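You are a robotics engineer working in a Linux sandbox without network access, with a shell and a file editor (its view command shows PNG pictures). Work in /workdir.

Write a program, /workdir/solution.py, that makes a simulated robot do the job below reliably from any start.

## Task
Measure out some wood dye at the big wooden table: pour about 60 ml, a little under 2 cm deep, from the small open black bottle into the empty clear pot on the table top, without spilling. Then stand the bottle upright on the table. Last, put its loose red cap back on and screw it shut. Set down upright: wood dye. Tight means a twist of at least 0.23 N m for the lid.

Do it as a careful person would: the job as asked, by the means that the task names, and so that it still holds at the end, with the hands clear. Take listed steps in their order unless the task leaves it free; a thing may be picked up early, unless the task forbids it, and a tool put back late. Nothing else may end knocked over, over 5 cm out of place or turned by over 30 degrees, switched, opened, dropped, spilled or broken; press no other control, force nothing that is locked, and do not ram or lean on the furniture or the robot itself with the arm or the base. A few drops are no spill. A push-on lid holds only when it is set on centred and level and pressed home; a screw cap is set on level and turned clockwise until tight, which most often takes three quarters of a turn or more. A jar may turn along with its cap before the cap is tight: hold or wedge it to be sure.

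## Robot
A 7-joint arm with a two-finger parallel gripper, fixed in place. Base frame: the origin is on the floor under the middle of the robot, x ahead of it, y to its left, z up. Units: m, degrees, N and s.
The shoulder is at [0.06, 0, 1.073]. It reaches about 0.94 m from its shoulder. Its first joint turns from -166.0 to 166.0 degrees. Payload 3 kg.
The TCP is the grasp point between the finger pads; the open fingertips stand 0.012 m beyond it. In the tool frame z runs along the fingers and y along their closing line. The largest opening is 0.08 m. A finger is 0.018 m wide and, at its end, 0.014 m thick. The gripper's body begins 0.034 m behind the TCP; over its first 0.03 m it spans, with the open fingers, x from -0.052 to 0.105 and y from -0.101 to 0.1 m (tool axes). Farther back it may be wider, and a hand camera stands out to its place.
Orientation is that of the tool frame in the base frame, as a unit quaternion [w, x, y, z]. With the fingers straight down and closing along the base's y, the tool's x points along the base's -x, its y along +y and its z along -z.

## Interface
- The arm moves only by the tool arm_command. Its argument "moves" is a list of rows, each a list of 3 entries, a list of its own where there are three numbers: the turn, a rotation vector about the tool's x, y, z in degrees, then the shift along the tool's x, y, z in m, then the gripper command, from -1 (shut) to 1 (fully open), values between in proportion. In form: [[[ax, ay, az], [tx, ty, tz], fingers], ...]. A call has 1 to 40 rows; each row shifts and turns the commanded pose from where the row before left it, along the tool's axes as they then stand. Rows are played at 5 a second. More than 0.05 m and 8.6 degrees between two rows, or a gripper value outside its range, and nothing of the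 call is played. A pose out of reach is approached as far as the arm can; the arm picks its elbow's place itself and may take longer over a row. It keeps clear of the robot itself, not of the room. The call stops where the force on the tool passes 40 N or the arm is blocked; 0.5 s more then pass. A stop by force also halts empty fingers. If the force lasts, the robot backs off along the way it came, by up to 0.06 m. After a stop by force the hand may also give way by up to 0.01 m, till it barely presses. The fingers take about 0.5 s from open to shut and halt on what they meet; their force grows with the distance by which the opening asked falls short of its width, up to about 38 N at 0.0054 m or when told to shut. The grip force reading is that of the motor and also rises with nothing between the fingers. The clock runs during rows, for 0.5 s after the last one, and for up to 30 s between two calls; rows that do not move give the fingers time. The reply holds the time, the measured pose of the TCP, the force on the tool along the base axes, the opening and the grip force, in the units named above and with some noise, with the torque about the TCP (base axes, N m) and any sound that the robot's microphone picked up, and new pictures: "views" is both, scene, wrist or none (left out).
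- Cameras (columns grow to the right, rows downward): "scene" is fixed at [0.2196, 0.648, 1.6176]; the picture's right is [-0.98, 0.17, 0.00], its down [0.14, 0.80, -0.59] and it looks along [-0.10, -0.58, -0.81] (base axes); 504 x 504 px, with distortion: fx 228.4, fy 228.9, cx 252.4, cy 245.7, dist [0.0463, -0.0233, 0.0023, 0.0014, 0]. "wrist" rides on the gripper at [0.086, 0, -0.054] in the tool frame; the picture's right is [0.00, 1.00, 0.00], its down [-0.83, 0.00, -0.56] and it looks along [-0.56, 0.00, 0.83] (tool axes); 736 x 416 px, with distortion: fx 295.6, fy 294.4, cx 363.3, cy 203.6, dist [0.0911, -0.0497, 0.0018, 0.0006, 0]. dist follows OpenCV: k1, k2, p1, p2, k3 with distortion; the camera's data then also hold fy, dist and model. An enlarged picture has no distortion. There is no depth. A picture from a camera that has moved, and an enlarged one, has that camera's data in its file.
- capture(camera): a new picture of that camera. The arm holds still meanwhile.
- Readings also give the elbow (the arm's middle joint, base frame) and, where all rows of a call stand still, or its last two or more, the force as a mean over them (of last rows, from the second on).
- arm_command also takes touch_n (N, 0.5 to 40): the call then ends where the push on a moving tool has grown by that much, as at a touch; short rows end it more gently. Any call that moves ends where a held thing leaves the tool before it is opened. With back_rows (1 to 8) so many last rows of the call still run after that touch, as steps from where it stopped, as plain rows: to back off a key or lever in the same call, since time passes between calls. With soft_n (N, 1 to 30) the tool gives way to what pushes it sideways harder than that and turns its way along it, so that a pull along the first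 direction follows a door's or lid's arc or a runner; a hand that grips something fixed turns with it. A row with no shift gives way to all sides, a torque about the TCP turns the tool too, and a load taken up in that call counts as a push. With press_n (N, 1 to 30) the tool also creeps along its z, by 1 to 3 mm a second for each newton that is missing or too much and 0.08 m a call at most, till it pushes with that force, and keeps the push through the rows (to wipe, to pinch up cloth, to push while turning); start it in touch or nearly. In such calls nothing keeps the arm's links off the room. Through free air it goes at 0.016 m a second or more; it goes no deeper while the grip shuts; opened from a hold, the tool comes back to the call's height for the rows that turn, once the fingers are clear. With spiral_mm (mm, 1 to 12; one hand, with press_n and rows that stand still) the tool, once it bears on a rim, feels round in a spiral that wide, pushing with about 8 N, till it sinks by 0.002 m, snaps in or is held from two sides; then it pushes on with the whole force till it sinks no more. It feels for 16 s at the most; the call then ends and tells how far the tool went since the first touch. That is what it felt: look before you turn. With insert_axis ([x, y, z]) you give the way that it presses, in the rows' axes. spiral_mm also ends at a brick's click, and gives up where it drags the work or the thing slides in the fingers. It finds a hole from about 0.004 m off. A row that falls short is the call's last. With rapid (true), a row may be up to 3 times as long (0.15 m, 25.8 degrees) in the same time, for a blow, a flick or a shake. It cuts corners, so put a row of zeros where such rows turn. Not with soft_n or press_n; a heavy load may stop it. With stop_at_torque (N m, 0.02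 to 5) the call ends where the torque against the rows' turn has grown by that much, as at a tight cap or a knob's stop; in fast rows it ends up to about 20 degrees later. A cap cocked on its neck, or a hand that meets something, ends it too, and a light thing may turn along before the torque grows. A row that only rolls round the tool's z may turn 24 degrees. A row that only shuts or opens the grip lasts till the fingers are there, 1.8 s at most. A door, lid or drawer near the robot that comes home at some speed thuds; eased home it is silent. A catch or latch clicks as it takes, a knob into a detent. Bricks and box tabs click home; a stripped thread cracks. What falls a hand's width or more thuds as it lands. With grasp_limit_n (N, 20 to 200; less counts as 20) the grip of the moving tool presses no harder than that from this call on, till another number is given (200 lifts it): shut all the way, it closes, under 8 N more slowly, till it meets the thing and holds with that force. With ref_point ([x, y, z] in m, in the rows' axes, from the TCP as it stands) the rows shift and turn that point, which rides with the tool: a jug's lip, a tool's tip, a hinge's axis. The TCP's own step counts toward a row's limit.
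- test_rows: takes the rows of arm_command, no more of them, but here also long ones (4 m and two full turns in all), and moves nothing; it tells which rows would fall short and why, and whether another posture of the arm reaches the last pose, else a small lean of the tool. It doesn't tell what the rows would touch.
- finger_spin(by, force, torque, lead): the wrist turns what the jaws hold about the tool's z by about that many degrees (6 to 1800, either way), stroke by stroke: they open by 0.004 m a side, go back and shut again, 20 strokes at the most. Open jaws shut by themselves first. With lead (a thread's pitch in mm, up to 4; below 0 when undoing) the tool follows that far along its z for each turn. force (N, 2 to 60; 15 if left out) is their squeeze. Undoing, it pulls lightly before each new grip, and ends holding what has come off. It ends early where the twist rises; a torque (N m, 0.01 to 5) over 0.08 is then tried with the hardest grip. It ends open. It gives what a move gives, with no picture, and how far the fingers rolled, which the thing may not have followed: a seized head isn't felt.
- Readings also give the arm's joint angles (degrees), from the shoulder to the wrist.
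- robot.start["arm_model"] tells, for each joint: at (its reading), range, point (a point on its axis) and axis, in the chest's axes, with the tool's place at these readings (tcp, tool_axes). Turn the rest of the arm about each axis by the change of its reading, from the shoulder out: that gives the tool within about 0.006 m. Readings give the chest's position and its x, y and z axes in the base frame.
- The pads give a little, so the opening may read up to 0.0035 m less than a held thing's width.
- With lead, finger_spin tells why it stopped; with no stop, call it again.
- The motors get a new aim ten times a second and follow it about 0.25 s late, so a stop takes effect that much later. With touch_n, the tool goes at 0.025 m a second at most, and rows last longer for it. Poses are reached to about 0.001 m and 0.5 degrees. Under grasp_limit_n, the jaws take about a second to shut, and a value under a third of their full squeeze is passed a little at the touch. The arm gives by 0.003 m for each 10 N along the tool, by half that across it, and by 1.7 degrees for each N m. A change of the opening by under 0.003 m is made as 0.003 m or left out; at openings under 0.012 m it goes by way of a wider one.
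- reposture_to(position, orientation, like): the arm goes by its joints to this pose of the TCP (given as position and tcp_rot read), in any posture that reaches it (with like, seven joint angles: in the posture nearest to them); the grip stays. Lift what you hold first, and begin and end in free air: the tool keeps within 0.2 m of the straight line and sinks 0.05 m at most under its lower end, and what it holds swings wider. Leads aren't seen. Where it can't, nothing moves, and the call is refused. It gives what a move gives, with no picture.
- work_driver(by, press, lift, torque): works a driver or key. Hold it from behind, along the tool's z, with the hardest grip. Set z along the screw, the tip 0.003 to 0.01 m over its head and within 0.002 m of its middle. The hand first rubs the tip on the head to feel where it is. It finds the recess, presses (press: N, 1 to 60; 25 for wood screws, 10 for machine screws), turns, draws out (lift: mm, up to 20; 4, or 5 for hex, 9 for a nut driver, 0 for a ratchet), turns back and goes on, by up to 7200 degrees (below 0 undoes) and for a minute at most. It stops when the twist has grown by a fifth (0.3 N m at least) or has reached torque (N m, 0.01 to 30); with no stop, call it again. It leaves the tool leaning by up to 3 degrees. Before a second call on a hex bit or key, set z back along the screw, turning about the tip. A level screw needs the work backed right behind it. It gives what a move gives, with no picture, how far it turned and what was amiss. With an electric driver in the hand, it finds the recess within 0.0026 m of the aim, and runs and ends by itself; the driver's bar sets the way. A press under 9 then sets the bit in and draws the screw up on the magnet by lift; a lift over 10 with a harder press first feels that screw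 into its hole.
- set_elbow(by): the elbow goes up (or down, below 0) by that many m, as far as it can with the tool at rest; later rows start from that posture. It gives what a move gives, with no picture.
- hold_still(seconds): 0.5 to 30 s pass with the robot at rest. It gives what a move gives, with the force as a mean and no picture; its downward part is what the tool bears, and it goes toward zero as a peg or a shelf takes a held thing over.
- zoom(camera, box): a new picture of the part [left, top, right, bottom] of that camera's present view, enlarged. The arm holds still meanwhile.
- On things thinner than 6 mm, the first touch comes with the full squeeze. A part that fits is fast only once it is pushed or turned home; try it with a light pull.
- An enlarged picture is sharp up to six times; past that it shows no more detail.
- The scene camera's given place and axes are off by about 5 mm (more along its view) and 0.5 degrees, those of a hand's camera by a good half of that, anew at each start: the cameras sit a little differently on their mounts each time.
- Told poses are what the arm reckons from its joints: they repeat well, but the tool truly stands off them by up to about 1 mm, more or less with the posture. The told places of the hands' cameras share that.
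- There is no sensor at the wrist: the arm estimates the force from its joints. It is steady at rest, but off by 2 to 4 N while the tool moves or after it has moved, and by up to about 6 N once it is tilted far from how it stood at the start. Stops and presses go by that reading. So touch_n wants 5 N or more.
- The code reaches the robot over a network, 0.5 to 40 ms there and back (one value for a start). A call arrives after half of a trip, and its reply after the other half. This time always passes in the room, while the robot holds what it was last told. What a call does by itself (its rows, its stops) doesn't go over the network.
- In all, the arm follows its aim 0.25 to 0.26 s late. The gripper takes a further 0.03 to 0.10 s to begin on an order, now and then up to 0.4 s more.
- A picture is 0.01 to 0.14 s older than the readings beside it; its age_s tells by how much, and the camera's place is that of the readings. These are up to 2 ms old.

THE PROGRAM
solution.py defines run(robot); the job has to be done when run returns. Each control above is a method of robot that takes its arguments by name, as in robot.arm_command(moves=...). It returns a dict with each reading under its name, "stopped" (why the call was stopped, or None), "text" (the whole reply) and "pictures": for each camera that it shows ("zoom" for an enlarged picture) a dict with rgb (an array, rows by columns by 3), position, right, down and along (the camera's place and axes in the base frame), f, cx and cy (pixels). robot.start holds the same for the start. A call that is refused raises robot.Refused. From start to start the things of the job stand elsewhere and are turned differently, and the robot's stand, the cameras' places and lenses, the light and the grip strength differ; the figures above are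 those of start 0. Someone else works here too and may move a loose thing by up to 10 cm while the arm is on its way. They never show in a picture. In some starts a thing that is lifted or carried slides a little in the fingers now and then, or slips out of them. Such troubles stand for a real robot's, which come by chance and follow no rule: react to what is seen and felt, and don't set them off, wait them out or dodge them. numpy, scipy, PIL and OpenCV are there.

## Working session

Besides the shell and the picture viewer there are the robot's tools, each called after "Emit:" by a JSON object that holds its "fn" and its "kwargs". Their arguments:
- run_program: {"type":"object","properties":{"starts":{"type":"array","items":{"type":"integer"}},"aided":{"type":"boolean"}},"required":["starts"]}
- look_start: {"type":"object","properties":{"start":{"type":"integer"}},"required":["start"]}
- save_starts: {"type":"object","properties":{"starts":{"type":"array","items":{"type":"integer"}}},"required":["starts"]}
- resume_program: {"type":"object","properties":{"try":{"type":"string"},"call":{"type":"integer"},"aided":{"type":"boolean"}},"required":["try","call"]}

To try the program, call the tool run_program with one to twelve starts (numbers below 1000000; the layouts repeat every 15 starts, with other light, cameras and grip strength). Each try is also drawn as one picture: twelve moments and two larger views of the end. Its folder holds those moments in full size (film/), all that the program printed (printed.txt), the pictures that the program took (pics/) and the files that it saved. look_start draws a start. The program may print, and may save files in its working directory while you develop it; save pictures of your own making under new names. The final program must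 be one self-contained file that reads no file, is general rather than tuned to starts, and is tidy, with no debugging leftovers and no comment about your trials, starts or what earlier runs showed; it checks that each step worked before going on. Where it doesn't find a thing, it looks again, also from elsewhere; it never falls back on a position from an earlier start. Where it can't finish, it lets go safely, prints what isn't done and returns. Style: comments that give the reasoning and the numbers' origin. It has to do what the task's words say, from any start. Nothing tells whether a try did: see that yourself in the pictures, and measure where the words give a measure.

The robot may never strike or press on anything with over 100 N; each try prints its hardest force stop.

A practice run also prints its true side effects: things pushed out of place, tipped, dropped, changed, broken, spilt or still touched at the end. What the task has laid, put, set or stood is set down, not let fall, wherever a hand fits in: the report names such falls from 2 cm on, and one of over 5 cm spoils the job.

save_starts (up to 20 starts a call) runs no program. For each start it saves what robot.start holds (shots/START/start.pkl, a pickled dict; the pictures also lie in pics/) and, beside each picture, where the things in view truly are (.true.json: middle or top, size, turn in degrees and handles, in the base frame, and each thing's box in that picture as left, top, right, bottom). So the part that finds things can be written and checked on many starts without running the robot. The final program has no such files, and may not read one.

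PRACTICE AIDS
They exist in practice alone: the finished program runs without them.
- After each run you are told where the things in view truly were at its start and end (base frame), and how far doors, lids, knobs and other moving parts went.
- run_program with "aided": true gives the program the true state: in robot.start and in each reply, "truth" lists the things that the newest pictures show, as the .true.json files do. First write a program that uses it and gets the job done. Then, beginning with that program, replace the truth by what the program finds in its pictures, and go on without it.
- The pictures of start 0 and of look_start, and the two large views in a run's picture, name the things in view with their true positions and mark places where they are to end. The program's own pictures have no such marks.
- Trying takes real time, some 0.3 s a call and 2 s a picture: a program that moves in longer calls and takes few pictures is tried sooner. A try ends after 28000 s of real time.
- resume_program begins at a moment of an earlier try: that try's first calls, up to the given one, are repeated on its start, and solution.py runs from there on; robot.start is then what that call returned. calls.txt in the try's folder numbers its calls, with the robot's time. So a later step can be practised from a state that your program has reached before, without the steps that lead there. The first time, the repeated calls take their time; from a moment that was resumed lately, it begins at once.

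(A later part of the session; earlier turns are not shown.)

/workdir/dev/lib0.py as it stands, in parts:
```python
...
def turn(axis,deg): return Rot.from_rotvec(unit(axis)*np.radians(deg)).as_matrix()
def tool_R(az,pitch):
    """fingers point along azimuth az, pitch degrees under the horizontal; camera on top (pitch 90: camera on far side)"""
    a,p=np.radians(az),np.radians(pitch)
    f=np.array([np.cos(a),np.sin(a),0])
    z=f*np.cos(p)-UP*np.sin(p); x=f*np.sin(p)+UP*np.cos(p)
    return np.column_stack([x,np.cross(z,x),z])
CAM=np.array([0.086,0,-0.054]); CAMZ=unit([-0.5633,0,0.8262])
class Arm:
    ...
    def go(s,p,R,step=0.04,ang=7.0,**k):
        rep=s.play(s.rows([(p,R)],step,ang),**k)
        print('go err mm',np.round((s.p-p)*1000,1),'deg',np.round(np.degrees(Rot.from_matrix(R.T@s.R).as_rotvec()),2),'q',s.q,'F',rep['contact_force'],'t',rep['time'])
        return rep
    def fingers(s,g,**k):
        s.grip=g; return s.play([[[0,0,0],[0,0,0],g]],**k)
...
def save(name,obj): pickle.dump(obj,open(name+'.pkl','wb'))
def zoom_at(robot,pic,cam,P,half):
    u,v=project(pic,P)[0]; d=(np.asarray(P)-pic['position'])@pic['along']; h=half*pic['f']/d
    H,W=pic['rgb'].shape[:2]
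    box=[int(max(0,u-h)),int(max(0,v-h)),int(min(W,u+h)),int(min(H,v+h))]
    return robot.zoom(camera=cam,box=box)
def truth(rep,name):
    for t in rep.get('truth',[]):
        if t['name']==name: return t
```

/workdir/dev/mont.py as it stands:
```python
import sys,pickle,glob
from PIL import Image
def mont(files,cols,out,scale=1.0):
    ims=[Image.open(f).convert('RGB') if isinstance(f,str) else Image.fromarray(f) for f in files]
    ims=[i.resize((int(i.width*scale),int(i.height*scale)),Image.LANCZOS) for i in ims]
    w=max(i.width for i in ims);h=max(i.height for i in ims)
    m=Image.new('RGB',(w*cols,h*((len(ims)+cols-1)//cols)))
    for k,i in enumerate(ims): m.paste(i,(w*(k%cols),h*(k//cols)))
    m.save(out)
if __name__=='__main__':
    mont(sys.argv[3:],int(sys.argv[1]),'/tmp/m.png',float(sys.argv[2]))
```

```bash
cd /workdir; cat > dev/vol.py <<'EOF'
import numpy as np
def kept(th,wall=0.001,prof=None):
    z=np.linspace(0.002,0.148,600); r=np.interp(z,[0,0.097,0.123,0.148],[0.03,0.03,0.015,0.015])-wall if prof is None else prof(z)
    t=np.radians(th); lip=0.148*np.cos(t)-r[-1]*np.sin(t)
    a=np.clip((z*np.cos(t)-lip)/np.sin(t)/r,-1,1)
    return (r*r*(np.arccos(a)-a*np.sqrt(1-a*a))).sum()*(z[1]-z[0])*1e6
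if __name__=='__main__':
    for th in range(30,106,5): print(th,round(kept(th)),round(kept(th,prof=lambda z:0*z+0.029)))
EOF
python3 dev/vol.py
cat > dev/e2.py <<'EOF'
def pour_pose(P,az,th,hg,back,above):
    R=tool_R(az,th); f=np.array([np.cos(np.radians(az)),np.sin(np.radians(az)),0])
    lip=np.r_[P[:2],0.954+above]-f*back
    return lip-R@np.array([0.148-hg,0,0.015]),R
def run(robot):
    A=Arm(robot)
    B=np.array(truth(robot.start,'wood dye bottle')['centre']); P=np.array(truth(robot.start,'odds pot')['centre'])
    azB=np.degrees(np.arctan2(B[1],B[0]-0.06)); az=azB-35
    f=np.array([np.cos(np.radians(az)),np.sin(np.radians(az)),0])
    hg=0.08
    G=np.r_[B[:2],0.87+hg]
    pre=G-0.12*f
    A.go(np.r_[pre[:2],1.2],tool_R(azB-100,90))
    A.go(np.r_[pre[:2],1.2],tool_R(az,56),views='wrist')
    A.go(np.r_[pre[:2],1.05],tool_R(az,0),views='wrist')
    A.go(pre,tool_R(az,0),views='both')
    A.go(G,tool_R(az,0),step=0.02,views='wrist')
    r=A.fingers(-1,views='wrist'); print(r['text'])
    A.go(G+[0,0,0.02],tool_R(az,0),step=0.01,views='wrist')
    print(robot.hold_still(seconds=1)['text'])
    A.go(G+[0,0,0.09]-0.08*f,tool_R(az,0),step=0.02,views='wrist')
    azP=np.degrees(np.arctan2(P[1],P[0]-0.06))-50
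    p,R=pour_pose(P,azP,0,hg,0.05,0.15)
    A.go(p,R,step=0.02,ang=4,views='both')
    p,R=pour_pose(P,azP,30,hg,0.02,0.09)
    A.go(p,R,step=0.02,ang=4,views='both')
    sc=robot.start['pictures']['scene']
    for th in [45,55,60,64,68,72,76,80]:
        p,R=pour_pose(P,azP,th,hg,0.012,np.interp(th,[45,60,75,90],[0.06,0.04,0.027,0.022]))
        A.go(p,R,step=0.01,ang=1.5)
        robot.hold_still(seconds=1)
        r=robot.capture(camera='wrist'); save('w%d'%th,r)
        save('s%d'%th,zoom_at(robot,sc,'scene',P+[0,0,0.02],0.1))
    p,R=pour_pose(P,azP,45,hg,0.012,0.06); A.go(p,R,step=0.01,ang=4)
    p,R=pour_pose(P,azP,0,hg,0.05,0.15); A.go(p,R,step=0.02,ang=4,views='both')
EOF
cat dev/lib0.py dev/e2.py > solution.py
```

```text
30 301 342
35 300 332
40 299 322
45 297 309
50 295 295
55 289 277
60 279 253
65 265 222
70 243 176
75 206 122
80 157 70
85 105 26
90 57 0
95 18 0
100 3 0
105 0 0
```

Emit:
{"fn": "run_program", "kwargs": {"starts": [0], "aided": true}}

```text
start 0: the program ran to its end; ended at 53 s after 45 calls; force stops 0; side effects: bottle is still touched; picture: runs/003_start0/film.png
truly, at the start (base frame, m): wood dye bottle middle [0.391, 0.459, 0.944], turned 32.0 degrees; odds pot middle [0.553, 0.246, 0.912], turned 152.0 degrees; main table top [0.861, 0.387, 0.87], turned -45.0 degrees
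truly, at the end (base frame, m): wood dye bottle middle [0.494, 0.271, 1.03], turned -9.0 degrees; odds pot middle [0.553, 0.246, 0.912], turned 152.0 degrees; main table top [0.861, 0.387, 0.87], turned -45.0 degrees; release spray can middle [0.544, 0.403, 0.945], turned -165.0 degrees; lid middle [0.46, 0.361, 0.878], turned -135.0 degrees; rusty steel bar middle [0.714, 0.276, 0.876], turned -65.0 degrees; brass plate middle [0.721, 0.142, 0.873], turned -50.0 degrees; sanding block middle [0.749, 0.382, 0.886], turned -40.0 degrees; rag middle [0.562, 0.573, 0.892], its own corners [[0.623, 0.518, 0.871], [0.5, 0.48, 0.871], [0.5, 0.577, 0.878], [0.649, 0.575, 0.877]], 23% lying open; round file middle [0.782, 0.499, 0.884], turned -50.0 degrees; handle block middle [0.877, 0.283, 0.885], turned -35.0 degrees; screwdriver middle [0.847, 0.025, 0.883], turned -75.0 degrees; rag middle [0.38, 0.664, 0.895], its own corners [[0.411, 0.63, 0.871], [0.278, 0.61, 0.878], [0.342, 0.598, 0.924], [0.503, 0.653, 0.876]], 16% lying open; rag middle [0.249, 0.598, 0.872], its own corners [[0.199, 0.699, 0.871], [0.139, 0.611, 0.871], [0.302, 0.5, 0.871], [0.35, 0.593, 0.871]], 100% lying open; paper wad middle [0.905, 0.368, 0.886], turned -135.0 degrees
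truly, parts that move: bench vice jaw slides from -14 (shut) to 36 (open) mm: 0 at the start, 0 to 0 on the way, 0 at the end
9, -0.04, -0.28]
finger_gap: 0.0578
finger_force: 38.0
joint angles: [16.3, 24.9, 51.1, 142.9, -137.8, 88.3, -28.1]
elbow: [0.2149, 0.112, 1.3381]
joints allow a turn about the tool's z of: [170.0, -180.0]
chest position: [0.0, 0.0001, 1.073]
chest axes: [[1.0, 0.0, 0.0], [0.0, 1.0, 0.0], [0.0, 0.0, 1.0]]
go err mm [-0.8  0.2  0.5] deg [ 0.17 -0.   -0.  ] q [  14.7   20.4   53.1  143.3 -135.5   84.6  -28.3] F [-1.3, 1.1, -7.4] t 15.6
time: 17.1
position: [0.3903, 0.4593, 0.9703]
tcp_rot: [-0.118, 0.697, 0.118, 0.697]
contact_force: [-1.2, 1.1, -7.5]
mean force: [-1.21, 1.17, -7.54]
moment: [0.31, -0.52, -0.19]
finger_gap: 0.0578
finger_force: 37.9
joint angles: [14.7, 20.4, 53.0, 143.3, -135.5, 84.6, -28.3]
elbow: [0.1951, 0.104, 1.3519]
chest position: [0.0, 0.0001, 1.073]
chest axes: [[1.0, 0.0, 0.0], [0.0, 1.0, 0.0], [0.0, 0.0, 1.0]]
go err mm [0.2 0.9 0.2] deg [ 0.17 -0.   -0.  ] q [  15.5   -9.7   61.2  151.2 -114.9   66.2  -25.7] F [0.3, 2.0, -7.0] t 18.8
go err mm [-0.6 -1.3  0.8] deg [-0.44 -0.19 -0.29] q [   4.2    5.    50.4  143.  -101.7   86.5  -34.1] F [-2.6, 0.0, -4.4] t 21.9
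go err mm [ 0.6  0.1 -0. ] deg [0.09 0.03 0.02] q [ -0.6  -1.9  45.7 141.7 -83.9  52.9 -47.2] F [-2.8, -0.7, -3.0] t 24.1
go err mm [-0.6  0.3  0.4] deg [ 0.2  -0.03  0.07] q [ -1.9  -2.8  42.2 141.6 -69.1  40.7 -60.7] F [-0.7, -0.9, -1.6] t 26.9
go err mm [ 1.1 -0.3 -0.2] deg [-0.14  0.1  -0.18] q [ -1.9  -3.4  40.  141.6 -54.1  35.9 -74.6] F [0.6, -1.2, -1.0] t 30.5
go err mm [-0.7  0.4 -0.8] deg [ 0.23  0.13 -0.01] q [ -1.4  -3.8  38.9 141.9 -45.5  34.2 -81.9] F [-0.5, -0.4, -1.6] t 33.4
go err mm [0.1 0.7 1. ] deg [-0.26 -0.1   0.39] q [ -0.6  -3.9  37.9 141.2 -37.2  34.8 -89. ] F [-0.8, -1.8, -1.9] t 36.0
go err mm [ 0.4  0.2 -0.5] deg [ 0.18 -0.13  0.07] q [  0.   -3.9  36.7 141.  -29.8  34.5 -96. ] F [-0.7, -0.8, -2.1] t 38.7
go err mm [-0.7 -0.7  0.1] deg [ 0.04  0.1  -0.22] q [   0.6   -4.1   35.7  140.5  -22.9   35.8 -102.4] F [0.1, 0.0, -1.8] t 41.3
go err mm [ 1.   0.1 -0.1] deg [ 0.13  0.06 -0.21] q [   1.2   -3.6   34.7  139.2  -16.3   37.6 -108.3] F [-1.6, -0.7, -1.3] t 44.0
go err mm [-0.8  0.2 -0.4] deg [-0.13  0.11  0.03] q [   1.6   -3.5   33.9  137.9  -10.4   40.3 -113.3] F [-0.1, -1.4, -2.2] t 46.6
go err mm [ 0.2 -0.7  0.3] deg [-0.19 -0.18  0.03] q [ -1.4  -2.7  41.6 141.5 -68.6  40.9 -61.2] F [-0.7, -2.2, -1.5] t 50.4
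go err mm [-0.1  0.4 -0.3] deg [ 0.15 -0.05 -0.18] q [  -1.3    5.9   56.   143.1 -102.7   87.2  -34.1] F [0.0, -0.5, -6.0] t 53.4
```

```bash
cd /workdir; ls runs/003_start0/pics/*.png | xargs -n1 basename | tr '\n' ' '; head -22 runs/003_start0/printed.txt; python3 dev/mont.py 3 0.7 runs/003_start0/pics/*wrist.png
```

```text
000_scene.png 000_wrist.png 002_wrist.png 004_wrist.png 005_scene.png 005_wrist.png 006_wrist.png 007_wrist.png 008_wrist.png 011_wrist.png 012_scene.png 012_wrist.png 013_scene.png 013_wrist.png 016_wrist.png 017_zoom.png 021_wrist.png 022_zoom.png 025_wrist.png 026_zoom.png 030_wrist.png 031_zoom.png 034_wrist.png 035_zoom.png 039_wrist.png 040_zoom.png 043_wrist.png 044_zoom.png 048_wrist.png 049_zoom.png 051_scene.png 051_wrist.png go err mm [-0.9 -0.3  1.5] deg [ 0.04  0.11 -0.  ] q [ 47.1 -16.6  13.5 116.9   3.8  79.4 -74.8] F [0.9, -2.1, 1.8] t 4.5
go err mm [ 0.3  0.1 -0.2] deg [-0.03 -0.06 -0.18] q [  54.2  -29.2   13.4  136.7  -23.7   50.5 -120.4] F [-0.6, -0.1, -1.1] t 7.2
go err mm [-0.3  0.6 -0.8] deg [-0.32  0.11  0.15] q [   9.4  -29.2   71.9  153.9 -102.6   51.9  -23.8] F [0.9, 0.9, -3.1] t 9.6
go err mm [ 0.4 -0.2  0.2] deg [ 0.09 -0.15  0.11] q [  20.1   18.2   62.9  154.3 -121.1   95.5  -22.5] F [-1.2, 1.8, -2.4] t 11.3
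go err mm [-0.5  0.  -0.7] deg [ 0.09 -0.15  0.11] q [  16.    24.7   51.4  142.9 -137.5   87.8  -27.9] F [-2.4, 0.4, -3.5] t 13.0
time: 14.4
position: [0.3907, 0.4589, 0.9492]
tcp_rot: [-0.118, 0.697, 0.118, 0.697]
contact_force: [-0.3, 0.6, -3.0]
mean force: [-0.69, 0.4, -2.98]
moment: [0.19, -0.04, -0.28]
finger_gap: 0.0578
finger_force: 38.0
joint angles: [16.3, 24.9, 51.1, 142.9, -137.8, 88.3, -28.1]
elbow: [0.2149, 0.112, 1.3381]
joints allow a turn about the tool's z of: [170.0, -180.0]
chest position: [0.0, 0.0001, 1.073]
chest axes: [[1.0, 0.0, 0.0], [0.0, 1.0, 0.0], [0.0, 0.0, 1.0]]
go err mm [-0.8  0.2  0.5] deg [ 0.17 -0.   -0.  ] q [  14.7   20.4   53.1  143.3 -135.5   84.6  -28.3] F [-1.3, 1.1, -7.4] t 15.6
time: 17.1
position: [0.3903, 0.4593, 0.9703]
tcp_rot: [-0.118, 0.697, 0.118, 0.697]
```

View /tmp/m.png

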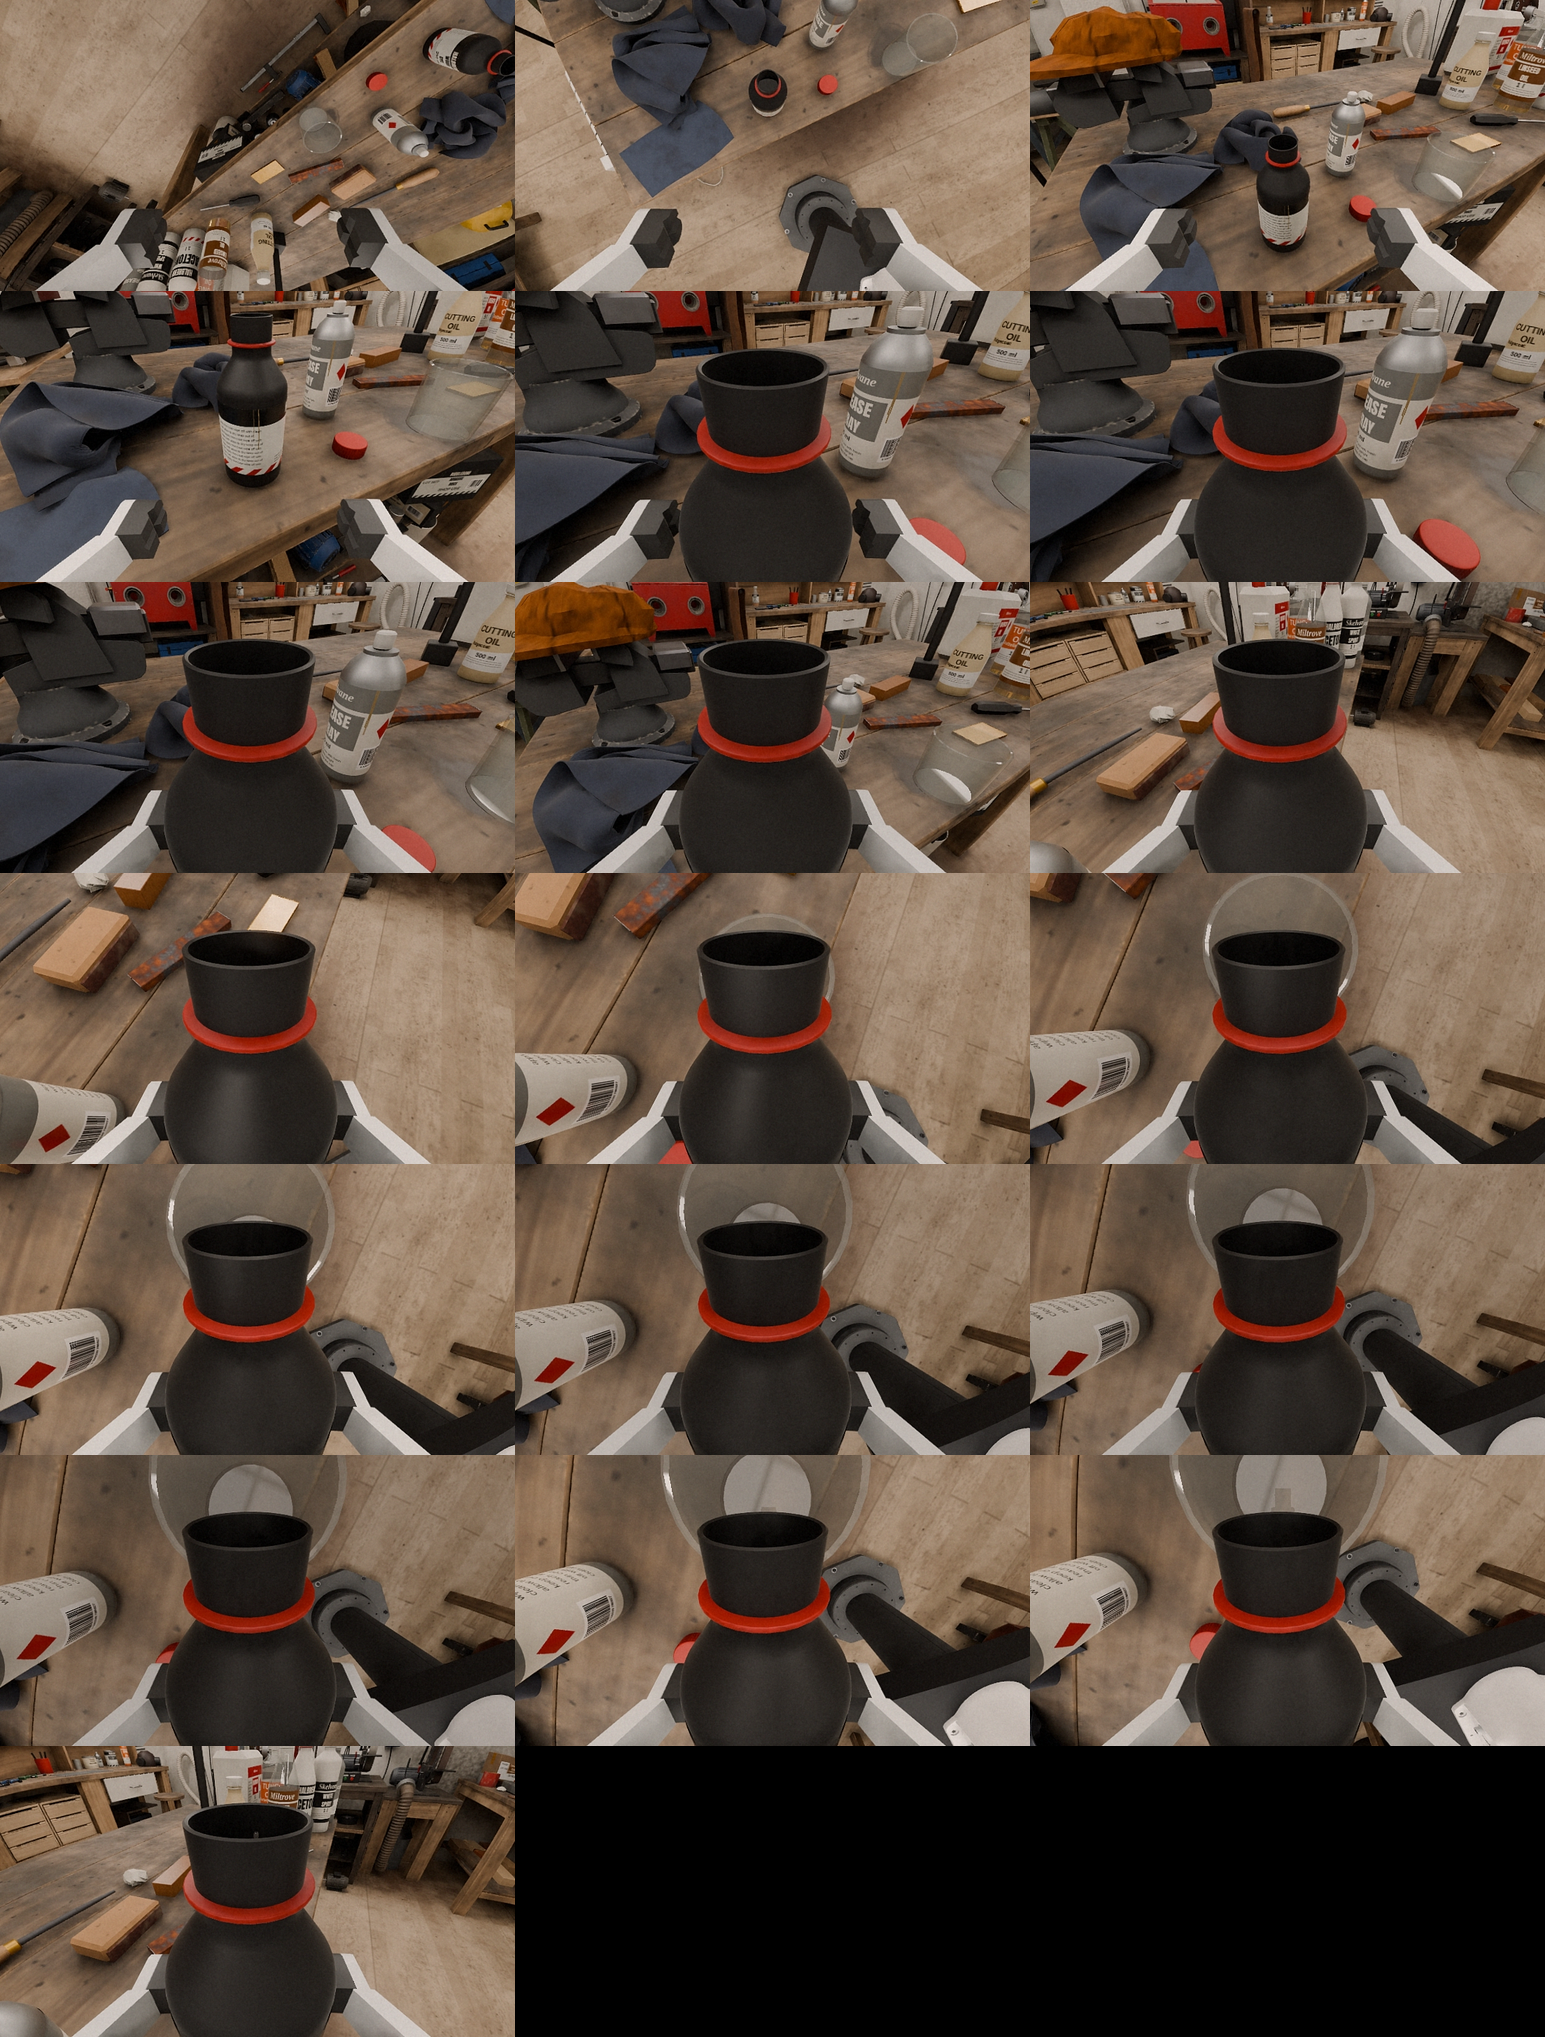

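```bash
cd /workdir; tail -8 runs/003_start0/calls.txt; cat > dev/e3.py <<'EOF'
def pour_pose(P,az,th,hg,back,above):
    R=tool_R(az,th); f=np.array([np.cos(np.radians(az)),np.sin(np.radians(az)),0])
    lip=np.r_[P[:2],0.954+above]-f*back
    return lip-R@np.array([0.148-hg,0,0.015]),R
def run(robot):
    A=Arm(robot); A.grip=-1
    P=np.array([0.553,0.246,0.912]); hg=0.08
    azP=np.degrees(np.arctan2(P[1],P[0]-0.06))-50
    sc=robot.capture(camera='scene')['pictures']['scene']
    for th in [82,84,86,88,90,92]:
        p,R=pour_pose(P,azP,th,hg,0.012,np.interp(th,[45,60,75,90],[0.06,0.04,0.027,0.022]))
        A.go(p,R,step=0.01,ang=1.0)
        r=robot.capture(camera='wrist'); save('w%d'%th,r)
        save('s%d'%th,zoom_at(robot,sc,'scene',P+[0,0,0.02],0.1))
        print(robot.hold_still(seconds=3)['mean force'])
        r=robot.capture(camera='wrist'); save('wb%d'%th,r)
        save('sb%d'%th,zoom_at(robot,sc,'scene',P+[0,0,0.02],0.1))
    p,R=pour_pose(P,azP,45,hg,0.012,0.06); A.go(p,R,step=0.01,ang=4)
    p,R=pour_pose(P,azP,0,hg,0.05,0.15); A.go(p,R,step=0.02,ang=4,views='both')
EOF
cat dev/lib0.py dev/e3.py > solution.py
```

```text
38 45.5 s capture
39 45.5 s zoom
40 46.6 s arm_command
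41 48.1 s hold_still
42 48.1 s capture
43 48.1 s zoom
44 50.4 s arm_command
45 53.4 s arm_command
```

Emit:
{"fn": "resume_program", "kwargs": {"try": "runs/003_start0", "call": 43, "aided": true}}

```text
start 0: the program ran to its end; ended at 82 s after 39 calls; force stops 0; side effects: bottle is still touched; picture: runs/004_start0/film.png
truly, at the start (base frame, m): wood dye bottle middle [0.391, 0.459, 0.944], turned 32.0 degrees; odds pot middle [0.553, 0.246, 0.912], turned 152.0 degrees; main table top [0.861, 0.387, 0.87], turned -45.0 degrees
truly, at the end (base frame, m): wood dye bottle middle [0.494, 0.271, 1.031], turned -9.0 degrees; odds pot middle [0.553, 0.246, 0.912], turned 152.0 degrees; main table top [0.861, 0.387, 0.87], turned -45.0 degrees; release spray can middle [0.544, 0.403, 0.945], turned -165.0 degrees; lid middle [0.46, 0.361, 0.878], turned -135.0 degrees; rusty steel bar middle [0.714, 0.276, 0.876], turned -65.0 degrees; brass plate middle [0.721, 0.142, 0.873], turned -50.0 degrees; sanding block middle [0.749, 0.382, 0.886], turned -40.0 degrees; rag middle [0.562, 0.573, 0.892], its own corners [[0.623, 0.518, 0.871], [0.5, 0.48, 0.871], [0.5, 0.577, 0.878], [0.649, 0.575, 0.877]], 23% lying open; round file middle [0.782, 0.499, 0.884], turned -50.0 degrees; handle block middle [0.877, 0.283, 0.885], turned -35.0 degrees; screwdriver middle [0.847, 0.025, 0.883], turned -75.0 degrees; rag middle [0.38, 0.664, 0.895], its own corners [[0.411, 0.63, 0.871], [0.278, 0.61, 0.878], [0.342, 0.598, 0.924], [0.503, 0.653, 0.876]], 16% lying open; rag middle [0.249, 0.598, 0.872], its own corners [[0.199, 0.699, 0.871], [0.139, 0.611, 0.871], [0.302, 0.5, 0.871], [0.35, 0.593, 0.871]], 100% lying open; paper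 wad middle [0.905, 0.368, 0.886], turned -135.0 degrees
go err mm [-0.2  0.3 -0.3] deg [-0.09  0.1   0.24] q [   1.7   -3.3   33.5  137.    -7.7   41.8 -115.5] F [0.2, -0.5, -1.3] t 49.3
[0.35, -0.49, -1.29]
go err mm [ 0.2 -0.4 -0.1] deg [-0.24 -0.33  0.21] q [   1.7   -2.9   33.   136.    -4.9   43.7 -118.2] F [0.2, 0.0, -1.0] t 53.9
[0.17, 0.03, -1.0]
go err mm [ 0.4  0.5 -0.1] deg [-0.09  0.   -0.39] q [   1.7   -2.6   32.6  135.1   -2.8   45.  -120.6] F [-0.4, -0.4, -2.0] t 58.4
[-0.41, -0.3, -2.09]
go err mm [-0.2 -0.1  0. ] deg [-0.    0.23 -0.05] q [   1.7   -2.5   32.3  134.4   -0.8   46.5 -122.2] F [-0.6, -0.3, -2.0] t 63.1
[-0.51, -0.37, -2.14]
go err mm [-0.3 -0.2  0.1] deg [ 0.4  -0.32  0.17] q [   1.5   -2.1   31.8  133.4    2.2   48.3 -124.5] F [1.3, -1.0, -0.5] t 67.8
[1.3, -1.33, -0.56]
go err mm [ 0.1 -0.5  0.3] deg [-0.15  0.16  0.17] q [   1.4   -1.6   31.5  132.2    3.1   50.4 -125.4] F [1.4, -0.5, -0.8] t 72.2
[1.52, -0.37, -0.59]
go err mm [-0.2 -0.1 -0.4] deg [ 0.17  0.05 -0.43] q [ -1.3  -2.6  41.6 141.6 -69.5  40.8 -60.9] F [-1.5, -1.2, -1.7] t 78.7
go err mm [-0.3 -0.3  0.4] deg [-0.19 -0.19  0.13] q [  -2.     5.9   56.7  143.  -102.4   87.4  -33.7] F [0.2, -0.3, -4.4] t 81.6
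```

```bash
cd /workdir; python3 - <<'EOF'
import sys,pickle; sys.path.insert(0,'dev')
from mont import mont
import cv2
ims=[]
for th in [82,84,86,88,90,92]:
    for b in ['','b']:
        w=pickle.load(open(f'runs/004_start0/w{b}{th}.pkl','rb'))['pictures']['wrist']['rgb'][:200,250:490]
        s=pickle.load(open(f'runs/004_start0/s{b}{th}.pkl','rb'))['pictures']['zoom']['rgb']
        ims+= [cv2.resize(w,(360,300),interpolation=cv2.INTER_CUBIC),cv2.resize(s,(300,300),interpolation=cv2.INTER_AREA)]
mont(ims,4,'/tmp/m.png',0.9)
EOF
```

```text
(no output)
```

View /tmp/m.png

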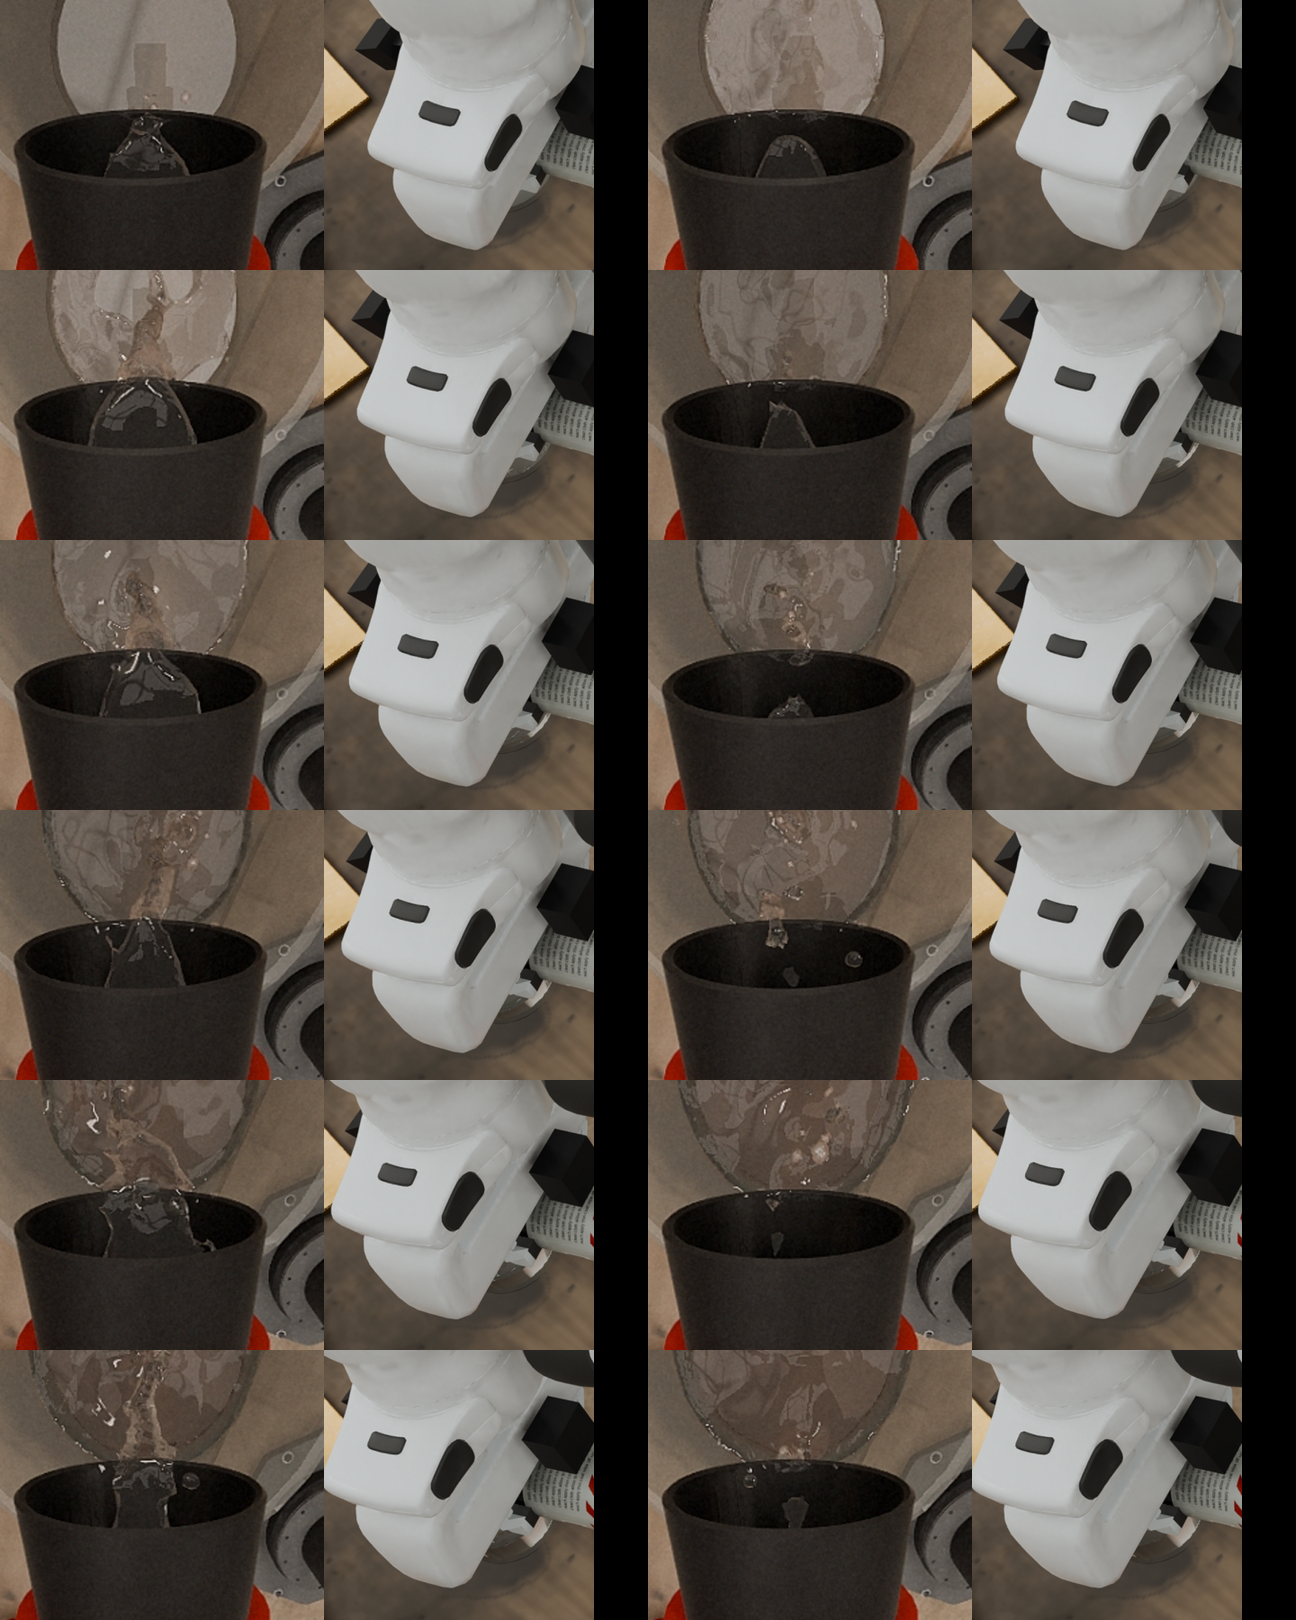

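```bash
cd /workdir; tail -3 runs/004_start0/calls.txt; cat > dev/e4.py <<'EOF'
def run(robot):
    A=Arm(robot); A.grip=-1
    P=np.array([0.553,0.246,0.87]); hg=0.08
    azP=np.degrees(np.arctan2(P[1],P[0]-0.06))-50
    def look(name,T,az,pitch,dist,half,side=0,upp=0):
        R=tool_R(az,pitch); d=turn(R@[0.826,0,0.563],-side)@turn(R[:,1],-upp)@R@CAMZ
        p=T-d*dist-R@CAM
        print(name,'d',d,'p',p)
        A.go(p,R,step=0.02,ang=4)
        robot.hold_still(seconds=2)
        r=robot.capture(camera='wrist'); save(name,r)
        z=zoom_at(robot,r['pictures']['wrist'],'wrist',T+[0,0,0.02],half); save(name+'z',z)
    # bottle in hand, pot to the left of it
    def inhand(name,az,pitch,rel):
        R=tool_R(az,pitch); R0=tool_R(az,0); p=P+R0@rel
        A.go(p,R,step=0.02,ang=4); robot.hold_still(seconds=2)
        r=robot.capture(camera='wrist'); save(name,r)
        z=zoom_at(robot,r['pictures']['wrist'],'wrist',P+[0,0,0.03],0.06); save(name+'z',z)
    inhand('h0',azP,0,[0.16,0.13,-0.11])
    inhand('h1',azP,0,[0.03,0.13,-0.11])
    inhand('h2',azP,0,[-0.02,0.13,-0.11])
    inhand('h0',azP,0,[0.16,0.13,-0.11])
    B=np.array([0.391,0.459,0.87]); az=np.degrees(np.arctan2(B[1],B[0]-0.06))-35
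    f=np.array([np.cos(np.radians(az)),np.sin(np.radians(az)),0]); G=B+[0,0,hg]
    A.go(G+[0,0,0.09]-0.08*f,tool_R(az,0),step=0.02,ang=4)
    A.go(G+[0,0,0.01],tool_R(az,0),step=0.02,ang=4)
    r=A.go(G-[0,0,0.01],tool_R(az,0),step=0.002,touch_n=6); print(r['text'])
    A.fingers(1)
    A.go(G-0.12*f,tool_R(az,0),step=0.02)
    A.go(G-0.12*f+[0,0,0.15],tool_R(az,0))
    def free(name,az,pitch,rel):
        inhand(name,az,pitch,rel)
    free('f0',azP+15,0,[0.16,0,-0.14])
    free('f1',azP+15,0,[0.06,0,-0.14])
    free('f2',azP+15,-10,[-0.02,0,-0.14])
    free('f3',azP+15,-15,[-0.05,0,-0.16])
    sc=robot.capture(camera='scene')['pictures']['scene']
    save('s',zoom_at(robot,sc,'scene',P+[0,0,0.04],0.07))
EOF
cat dev/lib0.py dev/e4.py > solution.py
```

```text
80 75.8 s zoom
81 78.7 s arm_command
82 81.6 s arm_command
```

```bash
cd /workdir; sed -i "s/\[0.06,0,-0.14\]/[0.06,0.05,-0.14]/; s/\[-0.02,0,-0.14\]/[-0.02,0.06,-0.14]/; s/\[-0.05,0,-0.16\]/[-0.05,0.06,-0.16]/" dev/e4.py; cat dev/lib0.py dev/e4.py > solution.py
```

```text
(no output)
```

Emit:
{"fn": "resume_program", "kwargs": {"try": "runs/004_start0", "call": 82, "aided": true}}

```text
start 0: the program ran to its end; ended at 128 s after 40 calls; force stops 0; side effects: none; picture: runs/005_start0/film.png
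truly, at the start (base frame, m): wood dye bottle middle [0.391, 0.459, 0.944], turned 32.0 degrees; odds pot middle [0.553, 0.246, 0.912], turned 152.0 degrees; main table top [0.861, 0.387, 0.87], turned -45.0 degrees
truly, at the end (base frame, m): wood dye bottle middle [0.393, 0.458, 0.944], turned 34.0 degrees; odds pot middle [0.553, 0.246, 0.912], turned 152.0 degrees; main table top [0.861, 0.387, 0.87], turned -45.0 degrees; lid middle [0.46, 0.361, 0.878], turned -135.0 degrees; release spray can middle [0.544, 0.403, 0.945], turned -165.0 degrees; rusty steel bar middle [0.714, 0.276, 0.876], turned -65.0 degrees; brass plate middle [0.721, 0.142, 0.873], turned -50.0 degrees; sanding block middle [0.749, 0.382, 0.886], turned -40.0 degrees; rag middle [0.562, 0.573, 0.892], its own corners [[0.623, 0.518, 0.871], [0.5, 0.48, 0.871], [0.5, 0.577, 0.878], [0.649, 0.575, 0.877]], 23% lying open; rag middle [0.249, 0.598, 0.872], its own corners [[0.199, 0.699, 0.871], [0.139, 0.611, 0.871], [0.302, 0.5, 0.871], [0.35, 0.593, 0.871]], 100% lying open
go err mm [-0.1  0.1 -0.5] deg [-0.19 -0.19  0.13] q [ 11.9 -23.3  46.2 166.4 -90.9  70.2 -28.4] F [0.7, 0.1, -5.5] t 83.9
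go err mm [ 0.7  0.5 -0.6] deg [ 0.31  0.27 -0.11] q [   9.6   21.3   46.4  159.6 -104.6  103.9   -8.9] F [-0.6, -1.0, -2.6] t 88.3
go err mm [-0.1 -0.2  0.8] deg [-0.01  0.08  0.02] q [  13.    34.5   40.7  155.3 -108.4  111.7   -4.3] F [-1.0, 0.2, -2.2] t 92.0
go err mm [ 0.3 -0.6 -0.6] deg [-0.01 -0.27  0.11] q [ 10.8 -24.   47.2 166.5 -91.   69.2 -28.3] F [-0.1, -0.1, -5.1] t 96.8
go err mm [-0.2  0.5  0.2] deg [0.01 0.   0.  ] q [  17.    -9.5   59.7  151.3 -114.9   66.3  -25.8] F [-0.3, -0.9, -4.1] t 102.7
go err mm [ 0.3 -0.4 -0.6] deg [0.01 0.   0.  ] q [  15.1   22.8   52.4  143.2 -136.7   86.4  -28.2] F [-0.9, 0.1, -4.5] t 104.4
STOP stopped in row 8: the force on the tool changed by as much as was asked; the commanded pose now lies on the row's line, as far along as the tool got
go err mm [ 1.2 -0.8  9.2] deg [-0.15 -0.   -0.  ] q [  16.1   24.7   51.1  142.9 -137.6   87.9  -27.9] F [-0.8, -0.4, -2.7] t 106.5
time: 106.5
position: [0.3922, 0.4582, 0.9492]
tcp_rot: [-0.117, 0.697, 0.117, 0.697]
contact_force: [-0.8, -0.4, -2.7]
moment: [0.41, -0.24, -0.13]
finger_gap: 0.0575
finger_force: 37.0
joint angles: [16.1, 24.7, 51.1, 142.9, -137.6, 87.9, -27.9]
elbow: [0.214, 0.111, 1.3379]
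joints allow a turn about the tool's z of: [170.0, -180.0]
chest position: [0.0, 0.0001, 1.073]
chest axes: [[1.0, 0.0, 0.0], [0.0, 1.0, 0.0], [0.0, 0.0, 1.0]]
stopped in row 8: the force on the tool changed by as much as was asked; the commanded pose now lies on the row's line, as far along as the tool got
go err mm [-0.6  0.8 -0.3] deg [-0.15 -0.   -0.  ] q [  20.9   18.5   62.3  154.1 -120.8   95.9  -22.7] F [0.0, 0.7, -4.2] t 109.3
go err mm [-1.4  0.1  0.9] deg [ 0.09 -0.04 -0.24] q [  24.3  -30.5   54.4  154.  -102.3   50.   -33. ] F [0.3, 1.0, -3.2] t 110.7
go err mm [ 1.1  0.6 -0.9] deg [-0.12  0.   -0.  ] q [   6.1  -15.3   54.3  158.5 -103.7   68.8  -25.6] F [-1.3, 2.3, -3.1] t 113.5
go err mm [-1.   0.4 -0.1] deg [-0.12  0.   -0.  ] q [   3.1   10.7   54.3  163.3 -115.7   93.4  -13.1] F [0.1, 0.1, -2.9] t 117.7
go err mm [ 0.9 -0.3 -0.6] deg [0.17 0.16 0.12] q [  16.5   42.7   35.9  155.5 -126.6  126.1   -4.5] F [-0.3, -0.8, -2.3] t 121.7
go err mm [ 6.2 -1.   9.9] deg [ 0.22 -1.73  0.12] q [  20.7   50.2   33.5  152.3 -124.8  133.3   -1.1] F [0.0, 0.0, -3.2] t 125.2
```

```bash
cd /workdir; python3 - <<'EOF'
import sys,pickle; sys.path.insert(0,'dev')
from mont import mont
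L=lambda n,c='zoom':pickle.load(open(f'runs/005_start0/{n}.pkl','rb'))['pictures'][c]['rgb']
mont([L('h0z'),L('h1z'),L('h2z'),L('f0z'),L('f1z'),L('f2z'),L('f3z'),L('s')[50:466]],2,'/tmp/m.png',1)
EOF
```

```text
(no output)
```

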